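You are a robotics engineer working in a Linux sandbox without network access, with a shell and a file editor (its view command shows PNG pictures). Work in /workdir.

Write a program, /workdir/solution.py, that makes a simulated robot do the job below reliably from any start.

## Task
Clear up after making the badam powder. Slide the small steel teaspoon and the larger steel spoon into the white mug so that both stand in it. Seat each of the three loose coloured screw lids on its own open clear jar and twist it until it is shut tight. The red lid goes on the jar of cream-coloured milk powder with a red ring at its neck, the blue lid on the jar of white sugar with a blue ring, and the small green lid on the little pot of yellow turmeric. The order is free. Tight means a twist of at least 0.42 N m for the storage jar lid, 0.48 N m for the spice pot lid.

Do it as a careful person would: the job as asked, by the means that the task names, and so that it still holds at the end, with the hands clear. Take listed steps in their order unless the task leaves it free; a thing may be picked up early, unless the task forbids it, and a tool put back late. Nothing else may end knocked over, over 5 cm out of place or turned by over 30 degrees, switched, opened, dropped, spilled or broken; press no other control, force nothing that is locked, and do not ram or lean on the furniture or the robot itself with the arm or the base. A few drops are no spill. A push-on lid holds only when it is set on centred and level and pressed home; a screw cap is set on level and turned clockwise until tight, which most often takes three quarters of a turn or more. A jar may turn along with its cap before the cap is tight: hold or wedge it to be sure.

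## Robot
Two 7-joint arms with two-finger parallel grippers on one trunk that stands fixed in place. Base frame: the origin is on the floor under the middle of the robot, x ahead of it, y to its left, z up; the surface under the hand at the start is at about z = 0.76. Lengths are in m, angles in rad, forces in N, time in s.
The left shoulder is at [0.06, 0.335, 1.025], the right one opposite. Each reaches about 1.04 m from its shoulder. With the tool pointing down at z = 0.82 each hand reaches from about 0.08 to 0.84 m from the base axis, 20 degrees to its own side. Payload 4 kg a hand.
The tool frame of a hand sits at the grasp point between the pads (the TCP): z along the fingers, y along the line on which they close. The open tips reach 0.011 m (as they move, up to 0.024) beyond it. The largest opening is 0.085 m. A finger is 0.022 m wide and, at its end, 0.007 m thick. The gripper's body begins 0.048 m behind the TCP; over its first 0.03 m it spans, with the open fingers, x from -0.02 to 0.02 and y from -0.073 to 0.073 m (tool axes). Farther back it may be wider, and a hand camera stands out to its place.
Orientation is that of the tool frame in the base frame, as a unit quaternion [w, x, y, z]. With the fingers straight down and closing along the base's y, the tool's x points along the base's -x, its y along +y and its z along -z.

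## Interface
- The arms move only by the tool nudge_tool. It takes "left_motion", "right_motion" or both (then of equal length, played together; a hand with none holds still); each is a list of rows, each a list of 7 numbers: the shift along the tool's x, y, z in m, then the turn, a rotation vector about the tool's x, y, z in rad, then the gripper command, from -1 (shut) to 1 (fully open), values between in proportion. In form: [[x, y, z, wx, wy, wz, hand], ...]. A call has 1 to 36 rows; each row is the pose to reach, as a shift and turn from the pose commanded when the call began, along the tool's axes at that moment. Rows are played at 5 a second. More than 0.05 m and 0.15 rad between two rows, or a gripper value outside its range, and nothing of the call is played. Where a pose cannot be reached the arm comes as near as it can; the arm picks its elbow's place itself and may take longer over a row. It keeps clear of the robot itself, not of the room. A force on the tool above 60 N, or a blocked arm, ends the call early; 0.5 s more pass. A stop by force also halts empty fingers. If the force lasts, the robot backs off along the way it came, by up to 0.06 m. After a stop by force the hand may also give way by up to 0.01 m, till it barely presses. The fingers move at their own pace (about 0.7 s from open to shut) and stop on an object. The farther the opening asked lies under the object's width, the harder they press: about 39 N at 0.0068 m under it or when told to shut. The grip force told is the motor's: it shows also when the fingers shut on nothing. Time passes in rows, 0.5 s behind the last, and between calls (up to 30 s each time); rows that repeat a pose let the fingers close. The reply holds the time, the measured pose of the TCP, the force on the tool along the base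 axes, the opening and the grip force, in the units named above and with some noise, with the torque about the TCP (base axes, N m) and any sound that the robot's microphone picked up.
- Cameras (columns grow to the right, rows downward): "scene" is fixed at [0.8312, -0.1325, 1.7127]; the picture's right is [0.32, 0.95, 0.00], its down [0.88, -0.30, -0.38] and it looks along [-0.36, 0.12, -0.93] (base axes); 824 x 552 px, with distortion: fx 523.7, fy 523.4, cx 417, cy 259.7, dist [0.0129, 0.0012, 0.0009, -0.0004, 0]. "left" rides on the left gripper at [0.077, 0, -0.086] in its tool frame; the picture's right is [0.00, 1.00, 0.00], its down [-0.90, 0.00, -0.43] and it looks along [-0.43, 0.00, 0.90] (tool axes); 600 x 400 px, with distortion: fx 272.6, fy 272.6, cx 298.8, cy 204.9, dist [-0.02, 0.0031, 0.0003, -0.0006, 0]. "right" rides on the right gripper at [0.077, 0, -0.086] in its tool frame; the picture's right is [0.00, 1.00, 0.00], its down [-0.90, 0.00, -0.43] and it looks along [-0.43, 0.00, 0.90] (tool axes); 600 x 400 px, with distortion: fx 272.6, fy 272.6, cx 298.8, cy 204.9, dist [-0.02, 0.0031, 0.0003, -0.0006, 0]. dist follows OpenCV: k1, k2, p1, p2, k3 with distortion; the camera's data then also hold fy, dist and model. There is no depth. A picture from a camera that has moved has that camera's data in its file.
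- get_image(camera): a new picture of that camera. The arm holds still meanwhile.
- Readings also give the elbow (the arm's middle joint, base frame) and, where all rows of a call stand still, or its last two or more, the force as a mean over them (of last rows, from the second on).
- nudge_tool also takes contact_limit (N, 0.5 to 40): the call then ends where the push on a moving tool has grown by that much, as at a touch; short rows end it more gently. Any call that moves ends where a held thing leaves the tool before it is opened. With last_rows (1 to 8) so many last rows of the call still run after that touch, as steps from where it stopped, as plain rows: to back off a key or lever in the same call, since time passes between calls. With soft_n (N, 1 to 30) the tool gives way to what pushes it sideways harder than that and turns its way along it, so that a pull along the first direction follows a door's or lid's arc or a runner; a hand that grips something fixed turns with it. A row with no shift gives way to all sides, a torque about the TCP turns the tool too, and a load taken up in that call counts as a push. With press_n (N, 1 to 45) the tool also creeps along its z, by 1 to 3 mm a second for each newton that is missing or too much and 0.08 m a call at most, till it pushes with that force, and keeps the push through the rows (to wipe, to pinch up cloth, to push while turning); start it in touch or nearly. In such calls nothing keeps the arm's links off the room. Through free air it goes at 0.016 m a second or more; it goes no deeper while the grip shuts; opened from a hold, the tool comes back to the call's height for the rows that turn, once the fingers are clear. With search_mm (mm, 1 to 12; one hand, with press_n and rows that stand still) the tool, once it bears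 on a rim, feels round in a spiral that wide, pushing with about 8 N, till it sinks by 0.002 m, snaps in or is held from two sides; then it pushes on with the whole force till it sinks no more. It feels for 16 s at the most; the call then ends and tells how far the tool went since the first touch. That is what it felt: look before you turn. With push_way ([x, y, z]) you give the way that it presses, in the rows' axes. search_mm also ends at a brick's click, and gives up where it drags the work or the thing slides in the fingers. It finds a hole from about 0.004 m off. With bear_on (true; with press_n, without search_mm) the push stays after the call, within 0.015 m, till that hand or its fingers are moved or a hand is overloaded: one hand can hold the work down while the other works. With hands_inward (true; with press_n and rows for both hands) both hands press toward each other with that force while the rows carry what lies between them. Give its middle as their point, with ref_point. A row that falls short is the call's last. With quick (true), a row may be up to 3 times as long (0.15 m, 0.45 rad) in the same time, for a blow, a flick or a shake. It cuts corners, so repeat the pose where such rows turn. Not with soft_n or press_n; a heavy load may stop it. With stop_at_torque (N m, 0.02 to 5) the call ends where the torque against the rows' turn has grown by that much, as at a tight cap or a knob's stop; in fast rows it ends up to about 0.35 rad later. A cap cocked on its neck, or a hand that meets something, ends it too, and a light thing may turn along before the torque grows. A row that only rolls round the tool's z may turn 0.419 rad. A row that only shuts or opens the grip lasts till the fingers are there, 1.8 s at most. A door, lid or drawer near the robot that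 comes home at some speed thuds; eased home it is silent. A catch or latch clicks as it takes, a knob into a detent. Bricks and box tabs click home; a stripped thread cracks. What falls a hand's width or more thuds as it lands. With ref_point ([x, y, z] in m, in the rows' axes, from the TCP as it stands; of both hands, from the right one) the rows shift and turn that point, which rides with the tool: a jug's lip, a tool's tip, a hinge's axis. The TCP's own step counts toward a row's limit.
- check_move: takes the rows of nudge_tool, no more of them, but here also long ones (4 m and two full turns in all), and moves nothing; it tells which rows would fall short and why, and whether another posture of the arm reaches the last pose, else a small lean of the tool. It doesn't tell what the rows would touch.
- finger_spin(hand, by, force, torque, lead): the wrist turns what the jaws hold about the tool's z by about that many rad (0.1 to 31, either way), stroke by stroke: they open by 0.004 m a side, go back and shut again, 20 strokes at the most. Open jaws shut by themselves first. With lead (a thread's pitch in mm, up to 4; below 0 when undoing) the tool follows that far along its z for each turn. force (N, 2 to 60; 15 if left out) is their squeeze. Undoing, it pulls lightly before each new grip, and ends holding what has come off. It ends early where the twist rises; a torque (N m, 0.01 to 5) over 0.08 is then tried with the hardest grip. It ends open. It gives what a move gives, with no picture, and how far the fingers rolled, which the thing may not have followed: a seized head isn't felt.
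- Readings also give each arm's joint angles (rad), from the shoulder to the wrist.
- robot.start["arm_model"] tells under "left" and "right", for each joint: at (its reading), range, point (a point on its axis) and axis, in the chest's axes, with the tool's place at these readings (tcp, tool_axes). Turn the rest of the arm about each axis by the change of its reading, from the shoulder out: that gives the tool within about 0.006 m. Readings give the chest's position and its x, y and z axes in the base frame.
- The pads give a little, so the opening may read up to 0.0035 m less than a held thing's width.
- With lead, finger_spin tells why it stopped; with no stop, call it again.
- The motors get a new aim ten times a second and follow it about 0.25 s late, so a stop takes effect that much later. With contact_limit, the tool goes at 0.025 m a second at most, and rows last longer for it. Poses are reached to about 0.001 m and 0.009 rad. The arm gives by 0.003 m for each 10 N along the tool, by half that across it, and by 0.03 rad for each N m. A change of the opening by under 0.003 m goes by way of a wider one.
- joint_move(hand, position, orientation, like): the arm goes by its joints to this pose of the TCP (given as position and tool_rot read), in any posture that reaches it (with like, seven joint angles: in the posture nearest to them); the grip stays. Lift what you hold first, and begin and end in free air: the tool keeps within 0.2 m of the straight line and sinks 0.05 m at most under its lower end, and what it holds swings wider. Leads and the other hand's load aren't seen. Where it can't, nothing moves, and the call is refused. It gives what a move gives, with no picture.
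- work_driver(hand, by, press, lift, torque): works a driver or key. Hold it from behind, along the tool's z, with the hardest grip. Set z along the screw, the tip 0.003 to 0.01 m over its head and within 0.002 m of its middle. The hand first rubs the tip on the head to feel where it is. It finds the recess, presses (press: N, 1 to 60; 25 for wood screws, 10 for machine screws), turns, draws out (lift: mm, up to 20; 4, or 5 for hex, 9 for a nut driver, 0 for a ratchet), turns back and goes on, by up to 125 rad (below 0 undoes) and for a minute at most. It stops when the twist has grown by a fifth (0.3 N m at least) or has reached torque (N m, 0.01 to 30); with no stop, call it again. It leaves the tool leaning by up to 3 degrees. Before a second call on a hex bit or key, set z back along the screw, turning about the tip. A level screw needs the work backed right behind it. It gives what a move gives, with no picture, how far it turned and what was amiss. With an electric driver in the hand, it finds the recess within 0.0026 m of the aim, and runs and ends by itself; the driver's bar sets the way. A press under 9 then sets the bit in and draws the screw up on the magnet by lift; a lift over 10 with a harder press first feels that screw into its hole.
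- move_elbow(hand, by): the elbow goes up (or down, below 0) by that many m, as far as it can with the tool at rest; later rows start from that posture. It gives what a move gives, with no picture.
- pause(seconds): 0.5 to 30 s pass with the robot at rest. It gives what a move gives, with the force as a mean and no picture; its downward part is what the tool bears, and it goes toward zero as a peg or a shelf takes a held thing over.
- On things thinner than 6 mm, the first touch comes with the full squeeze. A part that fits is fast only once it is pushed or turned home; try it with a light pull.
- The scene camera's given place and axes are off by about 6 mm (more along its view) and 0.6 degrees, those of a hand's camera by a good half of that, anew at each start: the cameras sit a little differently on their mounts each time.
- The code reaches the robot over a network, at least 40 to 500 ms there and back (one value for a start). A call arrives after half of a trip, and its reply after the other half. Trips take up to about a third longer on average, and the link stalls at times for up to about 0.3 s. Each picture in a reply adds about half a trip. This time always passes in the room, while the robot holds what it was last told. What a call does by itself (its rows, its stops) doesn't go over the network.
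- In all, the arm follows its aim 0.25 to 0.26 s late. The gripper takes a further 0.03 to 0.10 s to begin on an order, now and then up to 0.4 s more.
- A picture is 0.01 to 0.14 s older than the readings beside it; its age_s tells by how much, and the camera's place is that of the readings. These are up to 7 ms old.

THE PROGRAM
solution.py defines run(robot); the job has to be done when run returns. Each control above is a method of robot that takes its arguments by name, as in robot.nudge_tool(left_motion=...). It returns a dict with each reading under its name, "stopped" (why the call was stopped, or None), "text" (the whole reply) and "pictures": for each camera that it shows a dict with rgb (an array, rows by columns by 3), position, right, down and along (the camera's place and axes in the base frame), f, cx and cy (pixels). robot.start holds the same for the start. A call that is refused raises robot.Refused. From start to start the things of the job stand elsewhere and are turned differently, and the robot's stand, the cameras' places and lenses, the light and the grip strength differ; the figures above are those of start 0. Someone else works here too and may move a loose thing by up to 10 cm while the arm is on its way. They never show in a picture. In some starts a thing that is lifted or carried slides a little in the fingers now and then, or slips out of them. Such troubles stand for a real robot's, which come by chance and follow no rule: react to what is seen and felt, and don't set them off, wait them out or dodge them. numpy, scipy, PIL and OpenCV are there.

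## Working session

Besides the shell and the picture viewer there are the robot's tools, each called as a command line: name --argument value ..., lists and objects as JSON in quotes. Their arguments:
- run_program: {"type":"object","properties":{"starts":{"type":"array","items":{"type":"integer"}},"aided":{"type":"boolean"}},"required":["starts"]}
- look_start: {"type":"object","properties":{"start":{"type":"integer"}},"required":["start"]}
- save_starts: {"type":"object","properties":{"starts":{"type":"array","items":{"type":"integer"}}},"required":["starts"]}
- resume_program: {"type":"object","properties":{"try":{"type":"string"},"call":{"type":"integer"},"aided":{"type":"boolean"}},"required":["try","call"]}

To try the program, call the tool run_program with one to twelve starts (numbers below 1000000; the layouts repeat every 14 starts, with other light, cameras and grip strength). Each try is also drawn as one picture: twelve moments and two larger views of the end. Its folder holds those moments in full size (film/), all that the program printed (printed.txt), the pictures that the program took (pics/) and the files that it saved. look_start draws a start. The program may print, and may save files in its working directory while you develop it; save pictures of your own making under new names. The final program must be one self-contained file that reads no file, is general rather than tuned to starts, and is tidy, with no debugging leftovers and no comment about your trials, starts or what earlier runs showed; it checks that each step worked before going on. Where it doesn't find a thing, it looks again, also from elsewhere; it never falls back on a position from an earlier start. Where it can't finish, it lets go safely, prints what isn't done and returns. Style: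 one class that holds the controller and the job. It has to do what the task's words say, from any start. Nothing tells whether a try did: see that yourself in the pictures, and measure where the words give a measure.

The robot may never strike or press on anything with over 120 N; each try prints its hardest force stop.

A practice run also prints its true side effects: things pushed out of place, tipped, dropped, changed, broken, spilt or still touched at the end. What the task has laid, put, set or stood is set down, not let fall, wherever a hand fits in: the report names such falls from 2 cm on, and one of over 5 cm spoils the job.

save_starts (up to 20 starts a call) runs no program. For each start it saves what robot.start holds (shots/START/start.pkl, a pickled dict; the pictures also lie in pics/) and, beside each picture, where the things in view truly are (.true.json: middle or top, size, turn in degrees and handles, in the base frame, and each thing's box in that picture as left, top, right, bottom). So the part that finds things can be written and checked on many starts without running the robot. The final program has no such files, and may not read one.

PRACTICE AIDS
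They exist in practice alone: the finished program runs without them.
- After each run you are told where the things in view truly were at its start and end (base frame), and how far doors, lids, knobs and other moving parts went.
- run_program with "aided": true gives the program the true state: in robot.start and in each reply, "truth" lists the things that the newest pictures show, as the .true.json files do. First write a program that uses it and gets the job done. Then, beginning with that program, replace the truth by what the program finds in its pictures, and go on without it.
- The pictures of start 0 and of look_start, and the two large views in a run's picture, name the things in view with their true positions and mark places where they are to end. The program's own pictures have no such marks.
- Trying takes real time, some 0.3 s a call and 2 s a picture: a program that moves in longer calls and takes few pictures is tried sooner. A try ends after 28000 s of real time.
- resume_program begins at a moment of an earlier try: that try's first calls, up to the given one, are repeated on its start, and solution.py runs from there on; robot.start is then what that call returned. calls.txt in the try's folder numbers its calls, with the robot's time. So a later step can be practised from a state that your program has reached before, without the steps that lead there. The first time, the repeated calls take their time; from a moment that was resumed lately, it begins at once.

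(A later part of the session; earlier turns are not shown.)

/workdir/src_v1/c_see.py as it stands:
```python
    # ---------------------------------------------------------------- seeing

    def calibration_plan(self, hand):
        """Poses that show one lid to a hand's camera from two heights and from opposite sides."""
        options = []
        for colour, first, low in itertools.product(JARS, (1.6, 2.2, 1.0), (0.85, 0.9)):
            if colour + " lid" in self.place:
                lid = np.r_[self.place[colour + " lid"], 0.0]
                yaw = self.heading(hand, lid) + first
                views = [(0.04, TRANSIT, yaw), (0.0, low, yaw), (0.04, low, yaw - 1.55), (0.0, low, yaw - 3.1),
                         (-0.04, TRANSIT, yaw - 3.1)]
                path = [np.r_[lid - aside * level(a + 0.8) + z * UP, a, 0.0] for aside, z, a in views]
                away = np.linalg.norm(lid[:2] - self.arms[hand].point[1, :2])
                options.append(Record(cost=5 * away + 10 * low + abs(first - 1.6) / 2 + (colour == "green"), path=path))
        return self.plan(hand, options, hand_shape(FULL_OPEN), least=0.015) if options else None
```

```bash
cd /workdir; cat src/d_job.py
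```

```text
    # ------------------------------------------------------------- any thing

    def still_there(self, hand, name):
        """Look at a thing from a hand; False if it lies too far off for the plan that is in hand."""
        before = self.place[name]
        self.find(hand, name)
        return not self.differ(self.place[name], before)

    def reach_for(self, name, make_plan, hover):
        """Bring an open hand to hover over a thing, planning anew whenever the thing has moved."""
        for _ in range(5):
            plan = make_plan(name)
            if not plan:
                self.unseen.add(name)
                raise RuntimeError(f"no way was found to handle the {name}")
            self.park(OTHER[plan.hand])
            self.withdraw(plan.hand)
            self.opening[plan.hand] = FULL_OPEN
            self.travel(plan.hand, plan.q[0])
            low = shifted(plan.path[1], UP * hover)
            self.move(plan.hand, (plan.path[0] + low) / 2, rest=1)
            if self.still_there(plan.hand, name):
                self.move(plan.hand, low, step=0.03, rest=2)
                if self.still_there(plan.hand, name):
                    return plan
        raise RuntimeError(f"the {name} does not stay in place")

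    def holds(self, hand, thinnest):
        return self.state[hand + "_opening"] > thinnest and self.state[hand + "_grasp_force"] > 5

    def carrying(self, hand):
        return hand in self.load and self.holds(hand, self.load[hand].thinnest)

    def carry_back(self, hand):
        """Bring what a hand still carries over the place that it was taken from."""
        if self.carrying(hand):
            load, here = self.load[hand], self.pose(hand)
            with suppress(RuntimeError):
                self.move(hand, at_height(here, max(here[2], load.home[2])), step=0.02)
            if load.posture is not None:
                self.travel(hand, load.posture, load.balls)
            self.move(hand, load.home, step=0.03)

    def set_down(self, hand):
        """Lower what a hand still carries until something bears it."""
        if self.carrying(hand):
            self.move(hand, at_height(self.pose(hand), TABLE), contact_limit=4)

    def release(self, hand):
        self.load.pop(hand, None)
        if self.state[hand + "_grasp_force"] > 2 or self.opening[hand] == SHUT:
            self.set_grip(hand, min(FULL_OPEN, self.state[hand + "_opening"] + 0.02))

    # ------------------------------------------------------------------ lids

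    @staticmethod
    def lid_on_tool(jar, pitch):
        """Where the middle of a lid's top lies, in tool axes, when it is gripped at a pitch."""
        grip = pinch_pose(np.array([0.008 * np.sin(pitch), 0.0, 0.0015]), 0.0, pitch, 2 * jar.lid_radius)
        return (UP * LID_HEIGHT - grip[:3]) @ attitude(0.0, pitch)

    def seat_point(self, colour):
        """The middle of a lid's top when it sits on its jar."""
        return np.r_[self.place[colour + " jar"], TABLE + JARS[colour].rim + SEATED]

    def plan_capping(self, hand, colour, pitches, holding=False):
        """How a hand fetches a lid, shows its jar to the camera, seats the lid and turns one stroke.

        A far jar takes a leaning hand and shorter strokes.
        """
        jar, seat = JARS[colour], self.seat_point(colour)
        fetching = not holding and colour not in self.capped
        options = []
        for pitch, sweep, middle in itertools.product(pitches, (2.7, 1.8, 1.3), (0.0, -0.5, 0.5)):
            on_tool = self.lid_on_tool(jar, pitch)
            yaw = self.heading(hand, seat) + middle + sweep / 2
            view = pose_for(np.r_[(seat - 0.074 * level(yaw))[:2], TABLE + CARRY], yaw, pitch, on_tool)
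            stroke = [pose_for(seat, yaw - sweep * share, pitch, on_tool) for share in (0, 0.5, 1)]
            if colour in self.capped:
                lead = [shifted(stroke[0], UP * 0.11)]
            else:
                lead = [view, pose_for(seat + UP * 0.02, yaw, pitch + jar.tilt, on_tool)]
            for pick_turn in (0.0, -0.6, 0.6, -1.2, 1.2, -1.9, -2.6) if fetching else (0.0,):
                fetch = []
                if fetching:
                    lid = np.r_[self.place[colour + " lid"], TABLE + LID_HEIGHT]
                    grip = pose_for(lid, yaw + pick_turn, pitch, on_tool)
                    fetch = [at_height(grip, TRANSIT), grip, at_height(grip, view[2])]
                options.append(Record(cost=4 * pitch + 0.5 * (2.7 - sweep) + 0.4 * abs(middle) + 0.15 * abs(pick_turn),
                                      path=fetch + lead + stroke + [shifted(stroke[-1], UP * 0.02)],
                                      view=view, yaw=yaw, pitch=pitch, sweep=sweep))
        plan = self.plan(hand, options, hand_shape(jar.opening), [colour + " lid", colour + " jar"], holding)
        if plan:
            plan.hold = self.plan_hold(colour, plan)
        return plan if plan and plan.hold else None

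    def plan_hold(self, colour, capping):
        """How the free hand comes in from the side and pinches the jar under the capping hand."""
        jar, hand = JARS[colour], OTHER[capping.hand]
        axis = np.r_[self.place[colour + " jar"], TABLE + jar.hold_height]
        options = []
        swings = (0, -0.08, 0.08, -0.16, 0.16, -0.26, 0.26, -0.4, 0.4, -0.6, 0.6)
        for swing, steep, lane, far in itertools.product(swings, (0.0, 0.25), (0.0, -0.035, 0.035), (0.2, 0.15)):
            yaw, pitch = self.heading(hand, axis) + swing, jar.hold_pitch
            legs = [(far, lane, TRANSIT - axis[2], 0.95 - steep), (0.115, lane, 0.075, 1.15 - steep),
                    (0.075, 0.6 * lane, 0.012, pitch - 0.1 - steep / 2), (0.045, 0.0, 0.0, pitch),
                    (jar.hold_short, 0.0, 0.0, pitch)]
            path = [np.r_[axis - short * level(yaw) + side * level(yaw + np.pi / 2) + rise * UP, yaw, lean]
                    for short, side, rise, lean in legs]
            options.append(Record(cost=1.5 * abs(swing) + steep + 10 * abs(lane) - 8 * (far - 0.2), path=path))
        stroke = capping.q[capping.marks[-4]:capping.marks[-2] + 1]
        capper = self.balls(capping.hand, stroke, hand_shape(2 * jar.lid_radius))
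        return self.plan(hand, options, hand_shape(jar.opening), [colour + " jar", colour + " lid"], other=capper)

    def plan_lid(self, name):
        """The better hand's plan for a lid, with an upright hand if either can do it so."""
        colour = name.split()[0]
        for pitches in ((0.0,), (0.1, 0.2), (0.3, 0.4, 0.5)):
            plans = [plan for plan in (self.plan_capping(hand, colour, pitches) for hand in OTHER) if plan]
            if plans:
                return min(plans, key=lambda plan: plan.cost + plan.hold.cost)
        return None

    def grip_lid(self, hand, name, yaw, pitch):
        """From just above, lower the fingers round a lid on the table or on its jar and shut them."""
        jar = JARS[name.split()[0]]
        self.opening[hand] = jar.opening
        for _ in range(5):
            top = np.r_[self.place[name], TABLE + self.circle(name).height]
            grip = pose_for(top, yaw, pitch, self.lid_on_tool(jar, pitch))
            self.settle(hand, shifted(grip, UP * 0.02))
            self.move(hand, grip, contact_limit=3)
            if self.measured(hand)[0][2] < grip[2] + 0.004:
                self.set_grip(hand, SHUT)
                if self.holds(hand, 2 * jar.lid_radius - 0.006):
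                    return
                self.set_grip(hand, jar.opening)
            self.move(hand, shifted(grip, UP * 0.04), step=0.015, rest=2)
            if not self.still_there(hand, name):
                break
        raise RuntimeError(f"the fingers did not get hold of the {name.split()[0]} lid")

    def lift_lid(self, hand, colour, height):
        """Raise a gripped lid straight up, till the tool is at a height."""
        here = self.pose(hand)
        self.load[hand] = Record(home=at_height(here, height), posture=None,
                                 thinnest=2 * JARS[colour].lid_radius - 0.008)
        self.place.pop(colour + " lid", None)
        self.capped.discard(colour)
        self.move(hand, shifted(here, UP * 0.01), self.load[hand].home, step=0.025)

    def plan_turning_over(self, hand, name):
        """How a hand takes an upturned lid leaning far back, and leans far ahead to stand it past its balance."""
        jar, lid = JARS[name.split()[0]], np.r_[self.place[name], TABLE + LID_HEIGHT / 2]
        middle = self.lid_on_tool(jar, TAKE_UPTURNED) - (UP * LID_HEIGHT / 2) @ attitude(0.0, TAKE_UPTURNED)
        tipped = jar.tip_over - TAKE_UPTURNED
        height = jar.lid_radius * np.sin(tipped) - LID_HEIGHT / 2 * np.cos(tipped)
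        options = []
        for first, last, ahead, aside in itertools.product((-2.6, -2.1, -1.6, 1.6, 2.1, 2.6), (0, -0.5, 0.5, -1, 1),
                                                           (0.5, 0.58), (0, -0.08, 0.08, -0.16, 0.16)):
            spot = np.array([ahead, lid[1] + aside, TABLE + height])
            grip = pose_for(lid, self.heading(hand, lid) + first, TAKE_UPTURNED, middle)
            edge = pose_for(spot, self.heading(hand, spot) + last, jar.tip_over, middle)
            upright = at_height((grip + edge) / 2, TABLE + CARRY)
            options.append(Record(cost=5 * np.linalg.norm(spot - lid) + 0.5 * abs(last) - 0.5 * (abs(first) - 2.6),
                                  path=[at_height(grip, TRANSIT), grip, shifted(grip, UP * 0.08), upright,
                                        shifted(edge, UP * 0.08), edge,
                                        shifted(edge, UP * 0.02 - 0.07 * level(edge[3]))]))
        return self.plan(hand, options, hand_shape(jar.opening, [(*middle, jar.lid_radius)]), [name])

    def turn_over(self, colour):
        """Tip a lid that lies upside down back onto its skirt."""
        name = colour + " lid"
        for hand in OTHER:
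            self.park(hand)
        plans = [plan for plan in (self.plan_turning_over(hand, name) for hand in OTHER) if plan]
        if not plans:
            raise RuntimeError(f"no way was found to turn the {name} over")
        plan = min(plans, key=lambda plan: plan.cost)
        hand, (_, grip, lifted, upright, above, edge, away) = plan.hand, plan.path
        self.opening[hand] = JARS[colour].opening
        self.travel(hand, plan.q[0])
        self.grip_lid(hand, name, *grip[3:])
        self.lift_lid(hand, colour, lifted[2])
        self.move(hand, upright, above, shifted(edge, UP * 0.02), step=0.025)
        self.move(hand, shifted(edge, -UP * 0.006), contact_limit=2)
        self.release(hand)
        self.move(hand, away, step=0.008)

    def find_jar(self, colour, plan):
        """With the lid in hand, measure where its jar stands. Returns the plan, renewed if the jar has moved."""
        hand, name = plan.hand, colour + " jar"
        for _ in range(4):
            self.move(hand, plan.view, step=0.03, rest=3)
            if not self.carrying(hand):
                raise RuntimeError(f"the {colour} lid has left the fingers")
            if self.still_there(hand, name):
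                return plan
            plan = self.plan_capping(hand, colour, (plan.pitch,), holding=True)
            if not plan:
                break
        raise RuntimeError(f"the {name} has moved out of this hand's reach")

    def hook_lid(self, colour, plan):
        """Hook the low side of the tilted lid's skirt behind the neck, level the lid and lower it till it touches.

        The skirt draws the jar under the lid's middle on the way.
        """
        hand, jar, ahead = plan.hand, JARS[colour], level(plan.yaw)
        on_tool, pitch = self.find_held_lid(hand, colour, plan.pitch)
        skirt = jar.lid_radius - 0.003
        hook = on_tool - np.array([skirt, 0.0, LID_HEIGHT]) @ attitude(0.0, pitch)
        edge = np.r_[self.place[colour + " jar"], TABLE + jar.rim - 0.0035] - skirt * ahead
        behind = pose_for(edge - 0.005 * ahead, plan.yaw, pitch + jar.tilt, hook)
        flat = pose_for(edge + 0.0035 * ahead, plan.yaw, pitch, hook)
        self.settle(hand, shifted(behind, UP * 0.014))
        self.move(hand, behind, shifted(behind, 0.0085 * ahead), flat, step=0.0025, turn=0.03, rest=1)
        self.load[hand].home = flat
        self.move(hand, shifted(flat, -UP * 0.015), contact_limit=3)
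        self.capped.add(colour)

    def seated(self, colour, plan):
        """Press the lid down on its jar; True if it comes to rest as low as the neck lets it go."""
        hand = plan.hand
        self.move(hand, self.pose(hand), rest=4, **self.pressing(hand, 6))
        on_tool, _ = self.find_held_lid(hand, colour, plan.pitch)
        position, axes = self.measured(hand)
        top = position + axes @ on_tool
        if not -0.01 < top[2] - self.seat_point(colour)[2] < 0.0035:
            return False
        self.place[colour + " jar"] = top[:2]
        self.load.pop(hand, None)
        return True

    def seat_lid(self, colour, plan):
        """Set the gripped lid level on its jar's neck, unless it sits there. Returns the plan that it came to use."""
        if colour in self.capped and self.seated(colour, plan):
            return plan
        for _ in range(3):
            self.lift_lid(plan.hand, colour, plan.view[2])
            plan = self.find_jar(colour, plan)
            self.hook_lid(colour, plan)
            if self.seated(colour, plan):
                return plan
        raise RuntimeError(f"the {colour} lid does not seat on its jar")

    def pressing(self, hand, force):
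        """Arguments of a move that keeps a push straight down."""
        return dict(press_n=force, push_way=(-UP @ self.aim[hand][1]).tolist())

    def hold_jar(self, colour, plan):
        """Pinch the jar with the free hand; if it is too wide for that, set the open fingertips against it."""
        jar = JARS[colour]
        plan.hold = self.plan_hold(colour, plan) or plan.hold
        hand, path = plan.hold.hand, plan.hold.path
        self.opening[hand] = jar.opening
        self.travel(hand, plan.hold.q[0])
        self.way_in[hand] = path
        self.move(hand, *path[:3], step=0.03)
        self.settle(hand, path[3])
        self.move(hand, path[4], contact_limit=3)
        if np.linalg.norm(self.measured(hand)[0] - path[4][:3]) > 0.014:
            raise RuntimeError(f"the fingers do not get round the {colour} jar")
        if not jar.wedged:
            self.set_grip(hand, SHUT)
            if not self.holds(hand, 2 * jar.radius - 0.007):
                raise RuntimeError(f"the fingers get no hold on the {colour} jar")

    def wedge(self, colour, plan, force):
        """Draw a wide jar by its lid into the V between the other hand's fingertips, until it bears with a force."""
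        outward = level(plan.hold.path[-1][3])
        for _ in range(5 * JARS[colour].wedged):
            pushes = [np.dot(self.state[hand + "_wrist_force"], outward) for hand in (plan.hand, plan.hold.hand)]
            missing = force - (pushes[0] - pushes[1]) / 2
< truncated lines 275-322 >
...rns without binding")

    def tighten_lid(self, colour, plan):
        """Turn on in small steps until the measured twist is safely above what counts as tight.

        For this the fingers close along the line of the other hand, where they bear a push best.
        Returns False if the lid turns out to run freely still.
        """
        hand, tight = plan.hand, JARS[colour].tight
        middle = plan.yaw - plan.sweep / 2
        across = middle + wrap(2 * (plan.hold.path[-1][3] - middle) + np.pi) / 2
        self.regrip_lid(colour, plan, np.clip(across + 0.2, plan.yaw - plan.sweep + 0.6, plan.yaw))
        twists, turned = [0.0], 0.0
        while turned < (0.9 if max(twists) > 0.2 else 0.45):
            self.wedge(colour, plan, 11)
            more = np.clip((tight + 0.14 - twists[-1]) / 2.4, 0.035, 0.12)
            self.move(hand, *self.turning(colour, plan, [more]), turn=0.045, rest=2)
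            twists.append(self.twist(colour, plan))
            turned += more
            if twists[-1] > tight + 0.14 or np.mean(twists[-3:]) > tight + 0.07:
                print(f"The {colour} lid is tight: it bore a twist of {max(twists):.2f} N m.")
                return True
        if max(twists) > 0.3:
            raise RuntimeError(f"the {colour} lid or its jar slips before it is tight")
        return False

    def release_jar(self, colour, plan):
        """Ease the forces between the hands, then take them off one after the other."""
        hand, holder = plan.hand, plan.hold.hand
        self.wedge(colour, plan, 0)
        self.set_grip(holder, JARS[colour].opening)
        self.move(holder, plan.hold.path[3], step=0.005)
        self.set_grip(hand, JARS[colour].opening)
        self.park(holder)
        self.move(hand, shifted(self.pose(hand), UP * 0.04), step=0.015, rest=2)

    def close_jar(self, colour):
        """Take a lid where it lies, on the table or on its jar, seat it if need be, and screw it tight."""
        on_jar = colour in self.capped
        name = colour + (" jar" if on_jar else " lid")
        plan = self.reach_for(name, self.plan_lid, hover=0.045)
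        if not on_jar and self.upside_down(plan.hand, name):
            self.turn_over(colour)
            return
        self.grip_lid(plan.hand, name, plan.path[1][3], plan.pitch)
        plan = self.seat_lid(colour, plan)
        self.hold_jar(colour, plan)
        try:
            self.screw_lid(colour, plan)
            self.done.add(colour)
        finally:
            self.release_jar(colour, plan)

    # ---------------------------------------------------------------- spoons

    def spoon_grip(self, name, hold):
        """The pose that pinches a spoon's handle on the table.

        A hold says how far along from the handle's end, with how much lean, and how far askew:
        at 0 the camera is on the side of the handle's end, at half a turn on the side of the bowl.
        """
        x, y, yaw = self.place[name]
        point = np.array([x, y, TABLE]) + (hold.along - SPOONS[name].length / 2) * level(yaw)
        return pinch_pose(point, yaw + np.pi + hold.askew, hold.lean, hold.opening)

    @staticmethod
    def spoon_on_tool(name, hold):
        """Balls in tool axes that cover a held spoon, from its tip over its middle to its handle's end."""
        spoon, way = SPOONS[name], np.sign(np.cos(hold.askew))
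        line = np.array([[way * (hold.along - spoon.length * share), 0, 0.011] for share in (1, 0.8, 0.5, 0.25, 0)])
        line = (line - pinch_pose(np.zeros(3), 0.0, hold.lean, SPOON_OPENING)[:3]) @ attitude(0.0, hold.lean)
        return np.c_[line, [0.008, spoon.width / 2, 0.01, 0.008, 0.008]]

    def plan_pinch(self, hand, name, alongs, width, leans, askews):
        """The best hold on a part of a spoon for which a hand has room; alongs come in the order of preference."""
        options = []
        for (rank, along), lean, askew in itertools.product(enumerate(alongs), leans, askews):
            hold = Record(cost=0.4 * rank + 3 * abs(np.sin(askew)), along=along, lean=lean, askew=askew,
                          width=width, opening=width + 0.023 + 0.019 * abs(np.tan(askew)))
            grip = self.spoon_grip(name, hold)
            hold.path = [at_height(grip, TRANSIT + 0.02), grip]
            options.append(hold)
        return self.plan(hand, options, hand_shape(max(hold.opening for hold in options)), [name])

    def standing_path(self, name, tip, yaw, pitch):
        """Poses that show the mug to the camera and bring a spoon's tip over its mouth and to its floor."""
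        middle, side = np.r_[self.place["mug"], TABLE], SPOONS[name].side * level(yaw + np.pi / 2)
        points = [middle + side / 2 + UP * CARRY, middle + side / 2 + UP * (MUG.rim + 0.015),
                  middle + side - 0.014 * level(yaw) + UP * MUG.floor]
        view = at_height(np.r_[middle - 0.16 * level(yaw), yaw, 0.8], pose_for(points[0], yaw, 0.8, tip)[2] + 0.01)
        return [view] + [pose_for(point, yaw, pitch, tip) for point in points]

    def plan_standing(self, name, hold):
        balls, options = self.spoon_on_tool(name, hold), []
        for swing, slant in itertools.product((0, -0.25, 0.25, -0.5, 0.5, -0.8, 0.8), (0.3, 0.18, 0.42)):
            yaw, pitch = self.heading(hold.hand, self.place["mug"]) + swing, np.pi / 2 - slant
            path = self.standing_path(name, balls[0, :3], yaw, pitch)
            path.append(shifted(path[-1], -0.04 * attitude(yaw, pitch)[:, 2]))
            options.append(Record(cost=abs(swing) + 3 * abs(slant - 0.3), path=path, tip=balls[0, :3]))
        return self.plan(hold.hand, options, hand_shape(0.02, balls), ["mug"])

    def plan_spoon(self, name):
        """An upright hold near the handle's end, by either hand, with which a spoon can be stood in the mug."""
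        spoon = SPOONS[name]
        holds = [self.plan_pinch(hand, name, spoon.grips, spoon.handle, [0.0], (0.0, -0.15, 0.15)) for hand in OTHER]
        pairs = [(hold, self.plan_standing(name, hold)) for hold in holds if hold]
        costs = [(hold.cost + standing.cost, hold) for hold, standing in pairs if standing]
        return min(costs, key=lambda pair: pair[0])[1] if costs else None

    def plan_any_hold(self, name):
        """The most upright hold not yet tried, anywhere on a spoon; best square on and near its middle."""
        spoon = SPOONS[name]
        handle, bowl = spoon.length * np.array([0.53, 0.43, 0.63, 0.33, 0.23, 0.13, 0.07]), [0.84 * spoon.length]
        kinds = ((handle, spoon.handle, (0.0, 0.3)), (bowl, spoon.width, (0.0, 0.3)),
                 (handle, spoon.handle, (0.6,)), (handle, spoon.handle, (0.9,)))
        for lean, (part, width, offs) in itertools.product(np.linspace(0, 1, 6), kinds):
            alongs = [along for along in part if (name, along, lean) not in self.tried]
            askews = {turn + side * off for turn in (0.0, np.pi) for side in (-1, 1) for off in offs}
            holds = [self.plan_pinch(hand, name, alongs, width, {lean, -lean}, askews) for hand in OTHER if alongs]
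            if any(holds):
                return min(filter(None, holds), key=lambda hold: hold.cost)
        return None

    def take_spoon(self, name, make_plan):
        """Feel the fingertips down onto the table on both sides of a spoon, ease them shut and lift it."""
        hold = self.reach_for(name, make_plan, hover=0.11)
        hand, grip = hold.hand, self.spoon_grip(name, hold)
        self.tried.add((name, hold.along, abs(hold.lean)))
        self.set_grip(hand, hold.opening)
        self.settle(hand, shifted(grip, UP * 0.02))
        self.move(hand, shifted(grip, -UP * 0.008), contact_limit=2)
        if self.measured(hand)[0][2] > grip[2] + 0.003:
            raise RuntimeError(f"the fingers did not get down beside the {name}")
        growth = (fingertip(hold.width) - fingertip(hold.opening)) * np.cos(hold.lean)
        if growth > 0.002:
            self.move(hand, shifted(self.pose(hand), UP * (growth - 0.001)))
        for spare in (0.008, 0.003, -0.001, -0.005):
            with suppress(RuntimeError):  # a first light touch may be reported as a lost hold
                self.set_grip(hand, hold.width + spare)
        self.set_grip(hand, SHUT)
        self.load[hand] = Record(home=at_height(grip, hold.path[0][2]), posture=None, thinnest=0.0015,
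                                 balls=self.spoon_on_tool(name, hold), origin=self.place.pop(name))
        self.lift_spoon(hand, name)
        return hold

    def lift_spoon(self, hand, name):
        """Raise a pinched spoon, and where there is room take it in from the table's near edge on the way."""
        load = self.load[hand]
        self.move(hand, shifted(self.pose(hand), UP * 0.015), step=0.006)
        if not self.carrying(hand):
            raise RuntimeError(f"the fingers missed the {name}")
        load.width = self.state[hand + "_opening"]
        inward = level(0.0) * max(0.0, min(place[0] for place in self.bare.values()) - load.origin[0])
        options = [Record(cost=-share, path=[shifted(load.home, share * inward)]) for share in (1.0, 0.5)]
        way = self.plan(hand, options, hand_shape(load.width, load.balls), from_here=True, least=0.008)
        self.move(hand, way.path[0] if way else load.home, step=0.03)
        load.posture = self.joints(hand)

    def keeps_spoon(self, hand, name):
        """Whether a spoon still lies in the fingers as it was lifted.

        One that has rolled onto its edge may hang down, so it is straightened on the table and lifted again.
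        """
        if not self.carrying(hand):
            raise RuntimeError(f"the {name} has left the fingers")
        if self.holds(hand, self.load[hand].width - 0.003):
            return True
        self.carry_back(hand)
        self.set_down(hand)
        self.lift_spoon(hand, name)
        return False

    def lay_aside(self, name):
        """Take a spoon out of a tight spot and lay it crosswise on the free table between the lids' places."""
        hold = self.take_spoon(name, self.plan_any_hold)
        hand, load, options = hold.hand, self.load[hold.hand], []
        spots = {tuple(spot) for a in self.bare.values() for b in self.bare.values() for spot in np.linspace(a, b, 7)}
        for spot, yaw in itertools.product(spots, (-np.pi / 2, np.pi / 2)):
            pose = pose_for(np.r_[spot, TABLE + 0.011], yaw, hold.lean, load.balls[2, :3])
            options.append(Record(cost=3 * np.linalg.norm((pose - load.home)[:2]),
                                  path=[at_height(pose, load.home[2]), pose]))
        way = self.plan(hand, options, hand_shape(FULL_OPEN, load.balls + [0, 0, 0, 0.035]))
        if not way:
            raise RuntimeError(f"there is no free place for the {name}")
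        self.travel(hand, way.q[0], load.balls)
        load.home, load.posture = way.path[0], None
        self.move(hand, shifted(way.path[1], UP * 0.05), step=0.03)
        self.set_down(hand)
        self.release(hand)
        self.move(hand, load.home, step=0.03)
        tip, _, middle = (way.path[1][:3] + load.balls[:3, :3] @ attitude(*way.path[1][3:]).T)[:, :2]
        self.place[name] = np.r_[middle, np.arctan2(*(tip - middle)[::-1])]

    def slide_in(self, name, hold):
        """Carry the held spoon to the mug, lower it until its tip is felt to stand on the floor, and let go."""
        hand = hold.hand
        for _ in range(5):
            standing = self.plan_standing(name, hold)
            if not standing:
                raise RuntimeError("this hand cannot reach into the mug")
            self.keeps_spoon(hand, name)
            self.travel(hand, standing.q[0], self.load[hand].balls)
            if not (self.keeps_spoon(hand, name) and self.still_there(hand, "mug")):
                continue
            view, above, rim, floor = self.standing_path(name, standing.tip, *standing.path[-1][3:])
            self.move(hand, above, shifted(rim, UP * 0.01), step=0.03, rest=1)
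            self.move(hand, rim, floor, shifted(floor, -UP * 0.012), contact_limit=2)
            if self.measured(hand)[0][2] < floor[2] + 0.025:
                break
            self.move(hand, rim, above, view, step=0.02)
        else:
            raise RuntimeError(f"the {name} does not go into the mug")
        del self.load[hand]
        self.done.add(name)
        self.set_grip(hand, SPOON_OPENING)
        self.move(hand, self.pose(hand), rest=2)
        self.withdraw(hand, ["mug"])

    def stand_spoon(self, name):
        """Put a spoon into the mug. However it got there, it is in if it darkens a part of the mug's mouth."""
        before = self.mug_mouth()
        if not self.plan_spoon(name):
            self.lay_aside(name)
        hold = self.take_spoon(name, self.plan_spoon)
        try:
            self.slide_in(name, hold)
        finally:
            self.let_go()
            after = self.mug_mouth()
            if before and after and not self.differ(before.place, after.place):
                darkened = np.mean(after.shade < 0.85 * before.shade) > 0.015
                (self.done.add if darkened else self.done.discard)(name)

    # --------------------------------------------------------- the whole job

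    def let_go(self):
        """Put down or release whatever the hands hold, and bring them clear, the one at a jar's side first."""
        hands = sorted(OTHER, key=lambda hand: -abs(self.pose(hand)[4]))
        for step, hand in itertools.product((self.carry_back, self.set_down, self.release, self.park), hands):
            try:
                step(hand)
            except RuntimeError as trouble:
                print(f"While clearing the hands: {trouble}.")

    def attempt(self, job):
        if len(self.calibrated) < len(OTHER):
            self.calibrate()
        needed = (job + " jar", job + " lid") if job in JARS else (job, "mug")
        lost = [name for name in needed if name in self.things() and name not in self.place]
        if lost:
            raise RuntimeError(f"the {lost[0]} is nowhere to be seen")
        (self.close_jar if job in JARS else self.stand_spoon)(job)

    def work(self):
        """Take the jobs in turn, with a fresh look before each and at the end."""
        tries = dict.fromkeys(JOBS, 0)
        self.let_go()
        for _ in range(TRIES * len(JOBS)):
            try:
                self.survey()
                pending = [job for job in JOBS if job not in self.done and tries[job] < TRIES]
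                if not pending:
                    break
                job = min(pending, key=tries.get)
                tries[job] += 1
                self.attempt(job)
            except RuntimeError as trouble:
                print(f"Setback: {trouble}.")
            self.let_go()
        for job in JOBS:
            if job not in self.done:
                print(f"Not done: the {job} " + ("lid is not tight." if job in JARS else "is not in the mug."))


def run(robot):
    ClearUp(robot).work()
```

```bash
cd /workdir; cat src/c_see.py; sed -n 272,325p src/d_job.py
```

```text
    # ---------------------------------------------------------------- seeing

    def look(self, camera):
        picture = self.robot.get_image(camera=camera)["pictures"][camera]
        view = Record(rgb=np.float32(picture["rgb"] / self.cast[camera]), position=np.array(picture["position"]),
                      axes=np.array([picture[axis] for axis in ("right", "down", "along")]).T,
                      f=picture["f"], fy=picture.get("fy", picture["f"]), cx=picture["cx"], cy=picture["cy"],
                      dist=picture.get("dist", np.zeros(5)))
        return remounted(view, self.mount[camera])

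    def circle(self, name):
        """The circle by which a round thing is known: a lid's top, an open jar's ring, the mug's rim."""
        if name == "mug":
            return Record(kind="rim", colour="white", radius=MUG.radius - 0.001, height=MUG.rim)
        colour, part = name.split()
        jar = JARS[colour]
        if part == "ring" or (part == "jar" and colour not in self.capped):
            return Record(kind="ring", colour=colour, radius=jar.ring_radius, height=jar.ring)
        return Record(kind="disc", colour=colour, radius=jar.lid_radius,
                      height=LID_HEIGHT if part == "lid" else jar.rim + 0.005)

    def spot_spoon(self, view, name, middle, reach, least):
        """Where a view shows a spoon lying, or None. What may be the other spoon is passed over.

        If middle has a yaw, it is where the spoon is known to lie, and just there a faint match will do.
        """
        length, rival = SPOONS[name].length, next(other for other in SPOONS if other != name)
        fine, faint = np.linspace(-0.1, 0.1, 13), None
        taken = [self.place[rival]] if rival in self.place and rival not in self.unseen else []
        if len(middle) == 3:
            score, place = match_spoon(view, length, middle, 0.008, 0.001, middle[2] + fine)
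            if score > 0.27:
                faint, least = place, max(least, score + 0.06)
        else:
            taken += self.empty[name]
        for _ in range(2):
            score, place = match_spoon(view, length, middle, reach, 0.002, np.arange(120) * np.pi / 60, taken)
            if score < least:
                break
            near = place[2] + fine
            if rival in self.done or match_spoon(view, SPOONS[rival].length, place, 0.035, 0.002, near)[0] < score:
                return match_spoon(view, length, place, 0.005, 0.001, near)[1]
            taken.append(place)
        return faint

    def spot(self, view, name, middle, reach, whole=False):
        """Where a view shows a thing within reach of a point, or None; with whole, it must be all in sight."""
        if name in SPOONS:
            return self.spot_spoon(view, name, middle, reach, 0.4 if whole else 0.38)
        circle = self.circle(name)
        for score, place in match_circle(view, circle, middle, reach):
            if score < (0.3 if circle.kind == "ring" else 0.45) + 0.15 * whole:
                break
            fit, share = fit_circle(view, circle, lying(circle), np.r_[place, circle.radius], (0.004, 0.002))
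            expected = not whole and not self.differ(fit[:2], middle)
            if share > 0.4 and abs(fit[2] / circle.radius - 1) < 0.12:
                if name != "mug" or expected or white_and_hollow(mouth(view, fit[:2])):
                    return fit[:2]
        return None

    def find(self, hand, name):
        """Measure a thing's place with a hand's camera, if need be from a little higher."""
        place, here = self.spot(self.look(hand), name, self.place[name], NEARBY), self.pose(hand)
        if place is None:
            self.move(hand, shifted(here, UP * 0.04), step=0.02, rest=3)
            place = self.spot(self.look(hand), name, self.place[name], NEARBY)
            self.move(hand, here, step=0.02)
        if place is None:
            self.unseen.add(name)
            self.empty.get(name, []).append(self.place[name])
            raise RuntimeError(f"the {name} is not to be seen where it was")
        self.unseen.discard(name)
        self.place[name] = place

    def mug_mouth(self):
        """Where the scene camera shows the mug and how bright each bit of its mouth, or None."""
        view = self.look("scene")
        place = self.spot(view, "mug", self.place["mug"], NEARBY, whole=True)
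        return None if place is None else Record(place=place, shade=mouth(view, place).mean(2))

    def upside_down(self, hand, name):
        """Whether a hand's camera shows a lid as a bright rim round a shaded hollow."""
        circle = self.circle(name)
        radii = circle.radius - np.array([0.0008, 0.0016, 0.0024, 0.0055, 0.007])
        points = np.r_[self.place[name], TABLE + circle.height] + radii[:, None, None] * AROUND
        bright = colours_at(self.look(hand), points).max(2)
        return np.nanmedian(bright[:3].max(0) / (bright[3:].mean(0) + 1)) > 1.2

    def find_held_lid(self, hand, colour, pitch):
        """The middle of a held lid's top in tool axes, and the tool's pitch that holds the lid level."""
        position, axes = self.measured(hand)
        circle = self.circle(colour + " lid")

        def shape_of(guess):
            return position + axes @ guess[:3], axes @ attitude(0.0, guess[3]).T, circle.radius

        fit, share = fit_circle(self.look(hand), circle, shape_of,
                                np.r_[self.lid_on_tool(JARS[colour], pitch), pitch], (0.014, 0.006, 0.002))
        if share < 0.6 or abs(fit[3] - pitch) > 0.3:
            raise RuntimeError(f"the {colour} lid does not lie well in the fingers")
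        return fit[:3], fit[3]

    def things(self):
        """The names of the things that should be standing or lying on the table."""
        return ([colour + " jar" for colour in JARS] + [colour + " lid" for colour in JARS if colour not in self.capped]
                + ["mug"] + [name for name in SPOONS if name not in self.done])

    def missing(self):
        return [name for name in self.things() if name not in self.place or name in self.unseen]

    def take_in(self, view, names, middle, reach):
        """Bring the places of things up to date from one view; small differences leave finer measurements alone."""
        for name in names:
            place = None if name in self.missing() else self.spot(view, name, self.place[name], NEARBY, whole=True)
            if place is None:
                place = self.spot(view, name, middle, reach, whole=True)
            if place is not None:
                self.unseen.discard(name)
                if name.endswith("lid"):
                    self.bare.setdefault(name, place)
                if name not in self.place or self.differ(place, self.place[name]):
                    self.place[name] = place

    @staticmethod
    def differ(place, other):
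        change = place - other
        return np.linalg.norm(change[:2]) > MOVED or np.any(np.abs(wrap(change[2:])) > 0.15)

    def review(self, view):
        """Check in a view which jars bear their lids, and that no spoon lies beside the mug."""
        for colour in JARS:
            jar = self.place.get(colour + " jar")
            if jar is None:
                continue
            if self.spot(view, colour + " ring", jar, 0.03, whole=True) is not None:
                self.capped.discard(colour)
                self.done.discard(colour)
            elif self.spot(view, colour + " top", jar, 0.03, whole=True) is not None:
                self.capped.add(colour)
                self.place.pop(colour + " lid", None)
        for name in self.done & set(SPOONS):
            if self.spot(view, name, self.place["mug"], 0.2, whole=True) is not None:
                self.done.remove(name)

    def survey(self):
        """With the arms parked, find all things: in the scene picture, and what that misses from the hands."""
        view = self.look("scene")
        self.review(view)
        self.take_in(view, self.things(), WORKSPACE.middle, WORKSPACE.reach)
        for hand in OTHER:
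            side = np.sign(self.arms[hand].point[1, 1])
            for ahead, aside in ((0.45, 0.1), (0.45, 0.32), (0.72, 0.32), (0.72, 0.1)):
                pose = np.array([ahead, side * aside, TRANSIT + 0.07, 0.0, 0.45])
                q, able = self.posture(hand, pose[None], np.zeros(1))
                if self.missing() and able[0]:
                    self.travel(hand, q[0])
                    self.take_in(self.look(hand), self.missing(), pose[:2] + [0.06, 0.0], 0.25)
            self.park(hand)

    def calibration_plan(self, hand):
        """Poses that show one lid to a hand's camera from two heights and from opposite sides."""
        options = []
        for colour, first, low in itertools.product(JARS, (1.6, 2.2, 1.0), (0.85, 0.9)):
            if colour + " lid" in self.place:
                lid = np.r_[self.place[colour + " lid"], 0.0]
                yaw = self.heading(hand, lid) + first
                views = [(0.04, TRANSIT, yaw), (0.0, low, yaw), (0.04, low, yaw - 1.55), (0.0, low, yaw - 3.1),
                         (-0.04, TRANSIT, yaw - 3.1)]
                path = [np.r_[lid - aside * level(a + 0.8) + z * UP, a, 0.0] for aside, z, a in views]
                away = np.linalg.norm(lid[:2] - self.arms[hand].point[1, :2])
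                cost = 5 * away + 10 * low + abs(first - 1.6) / 2 + (colour == "green")
                options.append(Record(cost=cost, path=path, name=colour + " lid"))
        return self.plan(hand, options, hand_shape(FULL_OPEN), least=0.015) if options else None

    def calibrate_hand(self, hand):
        """Learn how a hand's camera really sits."""
        plan = self.calibration_plan(hand)
        if not plan:
            raise RuntimeError(f"there is no lid to show to the {hand} camera")
        self.mount[hand] = np.zeros(6)
        self.travel(hand, plan.q[0])
        views, places = [], []
        for pose in plan.path:
            self.move(hand, pose, rest=4)
            views.append(self.look(hand))
            places.append(self.spot(views[-1], plan.name, self.place[plan.name], NEARBY))
        self.park(hand)
        if any(place is None for place in places) or np.ptp(places, axis=0).max() > 0.025:
            raise RuntimeError(f"the {plan.name} did not keep still for the {hand} camera")
        mount, place, spread = fit_mount(views, self.circle(plan.name), places)
        if spread > 0.0012:
            raise RuntimeError(f"the pictures of the {hand} camera do not agree")
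        self.mount[hand], self.place[plan.name] = mount, place
        self.calibrated[hand] = plan.name

    def calibrate(self):
        """Calibrate the hands' cameras, then the scene camera by the lids that they have measured."""
        for hand in OTHER:
            if hand not in self.calibrated:
                self.calibrate_hand(hand)
        names = set(self.calibrated.values()) & set(self.place)
        self.mount["scene"] = np.zeros(6)
        view = self.look("scene")
        pairs = [(self.spot(view, name, self.place[name], 0.04), self.place[name]) for name in names]
        points = [[np.r_[place, TABLE + LID_HEIGHT] for place in pair] for pair in pairs if pair[0] is not None]
        if points:
            self.mount["scene"] = fit_offset(view, *np.swapaxes(points, 0, 1))
            view = remounted(view, self.mount["scene"])
            for name in set(self.place) - names:
                place = self.spot(view, name, self.place[name], 0.04)
                self.place[name] = self.place[name] if place is None else place

        for _ in range(5 * JARS[colour].wedged):
            pushes = [np.dot(self.state[hand + "_wrist_force"], outward) for hand in (plan.hand, plan.hold.hand)]
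            missing = force - (pushes[0] - pushes[1]) / 2
            if abs(missing) < 1.2:
                break
            step = np.clip(missing * GIVE, -0.008, 0.008)
            self.move(plan.hand, shifted(self.pose(plan.hand), -step * outward), step=0.003, rest=2)

    def centre_jar(self, colour, plan):
        """Wedge a wide jar lightly, and shift it sideways for as long as it bears on one fingertip alone."""
        left = level(plan.hold.path[-1][3] + np.pi / 2)
        for _ in range(4 * JARS[colour].wedged):
            self.wedge(colour, plan, 5)
            skew = self.state[plan.hold.hand + "_wrist_torque"][2]
            if abs(skew) < 0.14:
                break
            self.move(plan.hand, shifted(self.pose(plan.hand), -0.003 * np.sign(skew) * left), rest=2)

    def twist(self, colour, plan):
        """The torque with which a hand turns a lid clockwise about its middle."""
        lever = self.aim[plan.hand][1] @ self.lid_on_tool(JARS[colour], plan.pitch)
        torque, force = (self.state[f"{plan.hand}_wrist_{kind}"] for kind in ("torque", "force"))
        return torque[2] - np.cross(lever, force)[2]

    def turning(self, colour, plan, turns):
        """Poses that turn a hand clockwise, from where it is aimed, round the middle of the lid in it."""
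        here, on_tool = self.pose(plan.hand), self.lid_on_tool(JARS[colour], plan.pitch)
        middle = here[:3] + attitude(*here[3:]) @ on_tool
        return [pose_for(middle, here[3] - turn, here[4], on_tool) for turn in turns]

    def regrip_lid(self, colour, plan, yaw):
        """Let go of a lid on its jar, turn to a yaw over it and take it again."""
        hand, name = plan.hand, colour + " jar"
        self.wedge(colour, plan, 0)
        self.set_grip(hand, JARS[colour].opening)
        self.move(hand, shifted(self.pose(hand), UP * 0.028), step=0.015)
        now = self.pose(hand, plan.yaw - plan.sweep / 2)[3]
        self.move(hand, *self.turning(colour, plan, np.linspace(0, now - yaw, 7)), turn=0.145, rest=2)
        self.find(hand, name)
        self.grip_lid(hand, name, yaw, plan.pitch)

    def screw_lid(self, colour, plan):
        """Turn the seated lid clockwise, stroke by stroke, until it binds and can be made tight."""
        for _ in range(int(3 * np.pi / plan.sweep) + 1):
            self.centre_jar(colour, plan)
            arc = self.turning(colour, plan, np.arange(0.1, plan.sweep + 0.01, 0.1))
            binds = self.move(plan.hand, *arc, stop_at_torque=0.17, **self.pressing(plan.hand, 5))
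            if binds and self.tighten_lid(colour, plan):
                return
            self.regrip_lid(colour, plan, plan.yaw)
        raise RuntimeError(f"the {colour} lid turns without binding")

    def tighten_lid(self, colour, plan):
        """Turn on in small steps until the measured twist is safely above what counts as tight.
```

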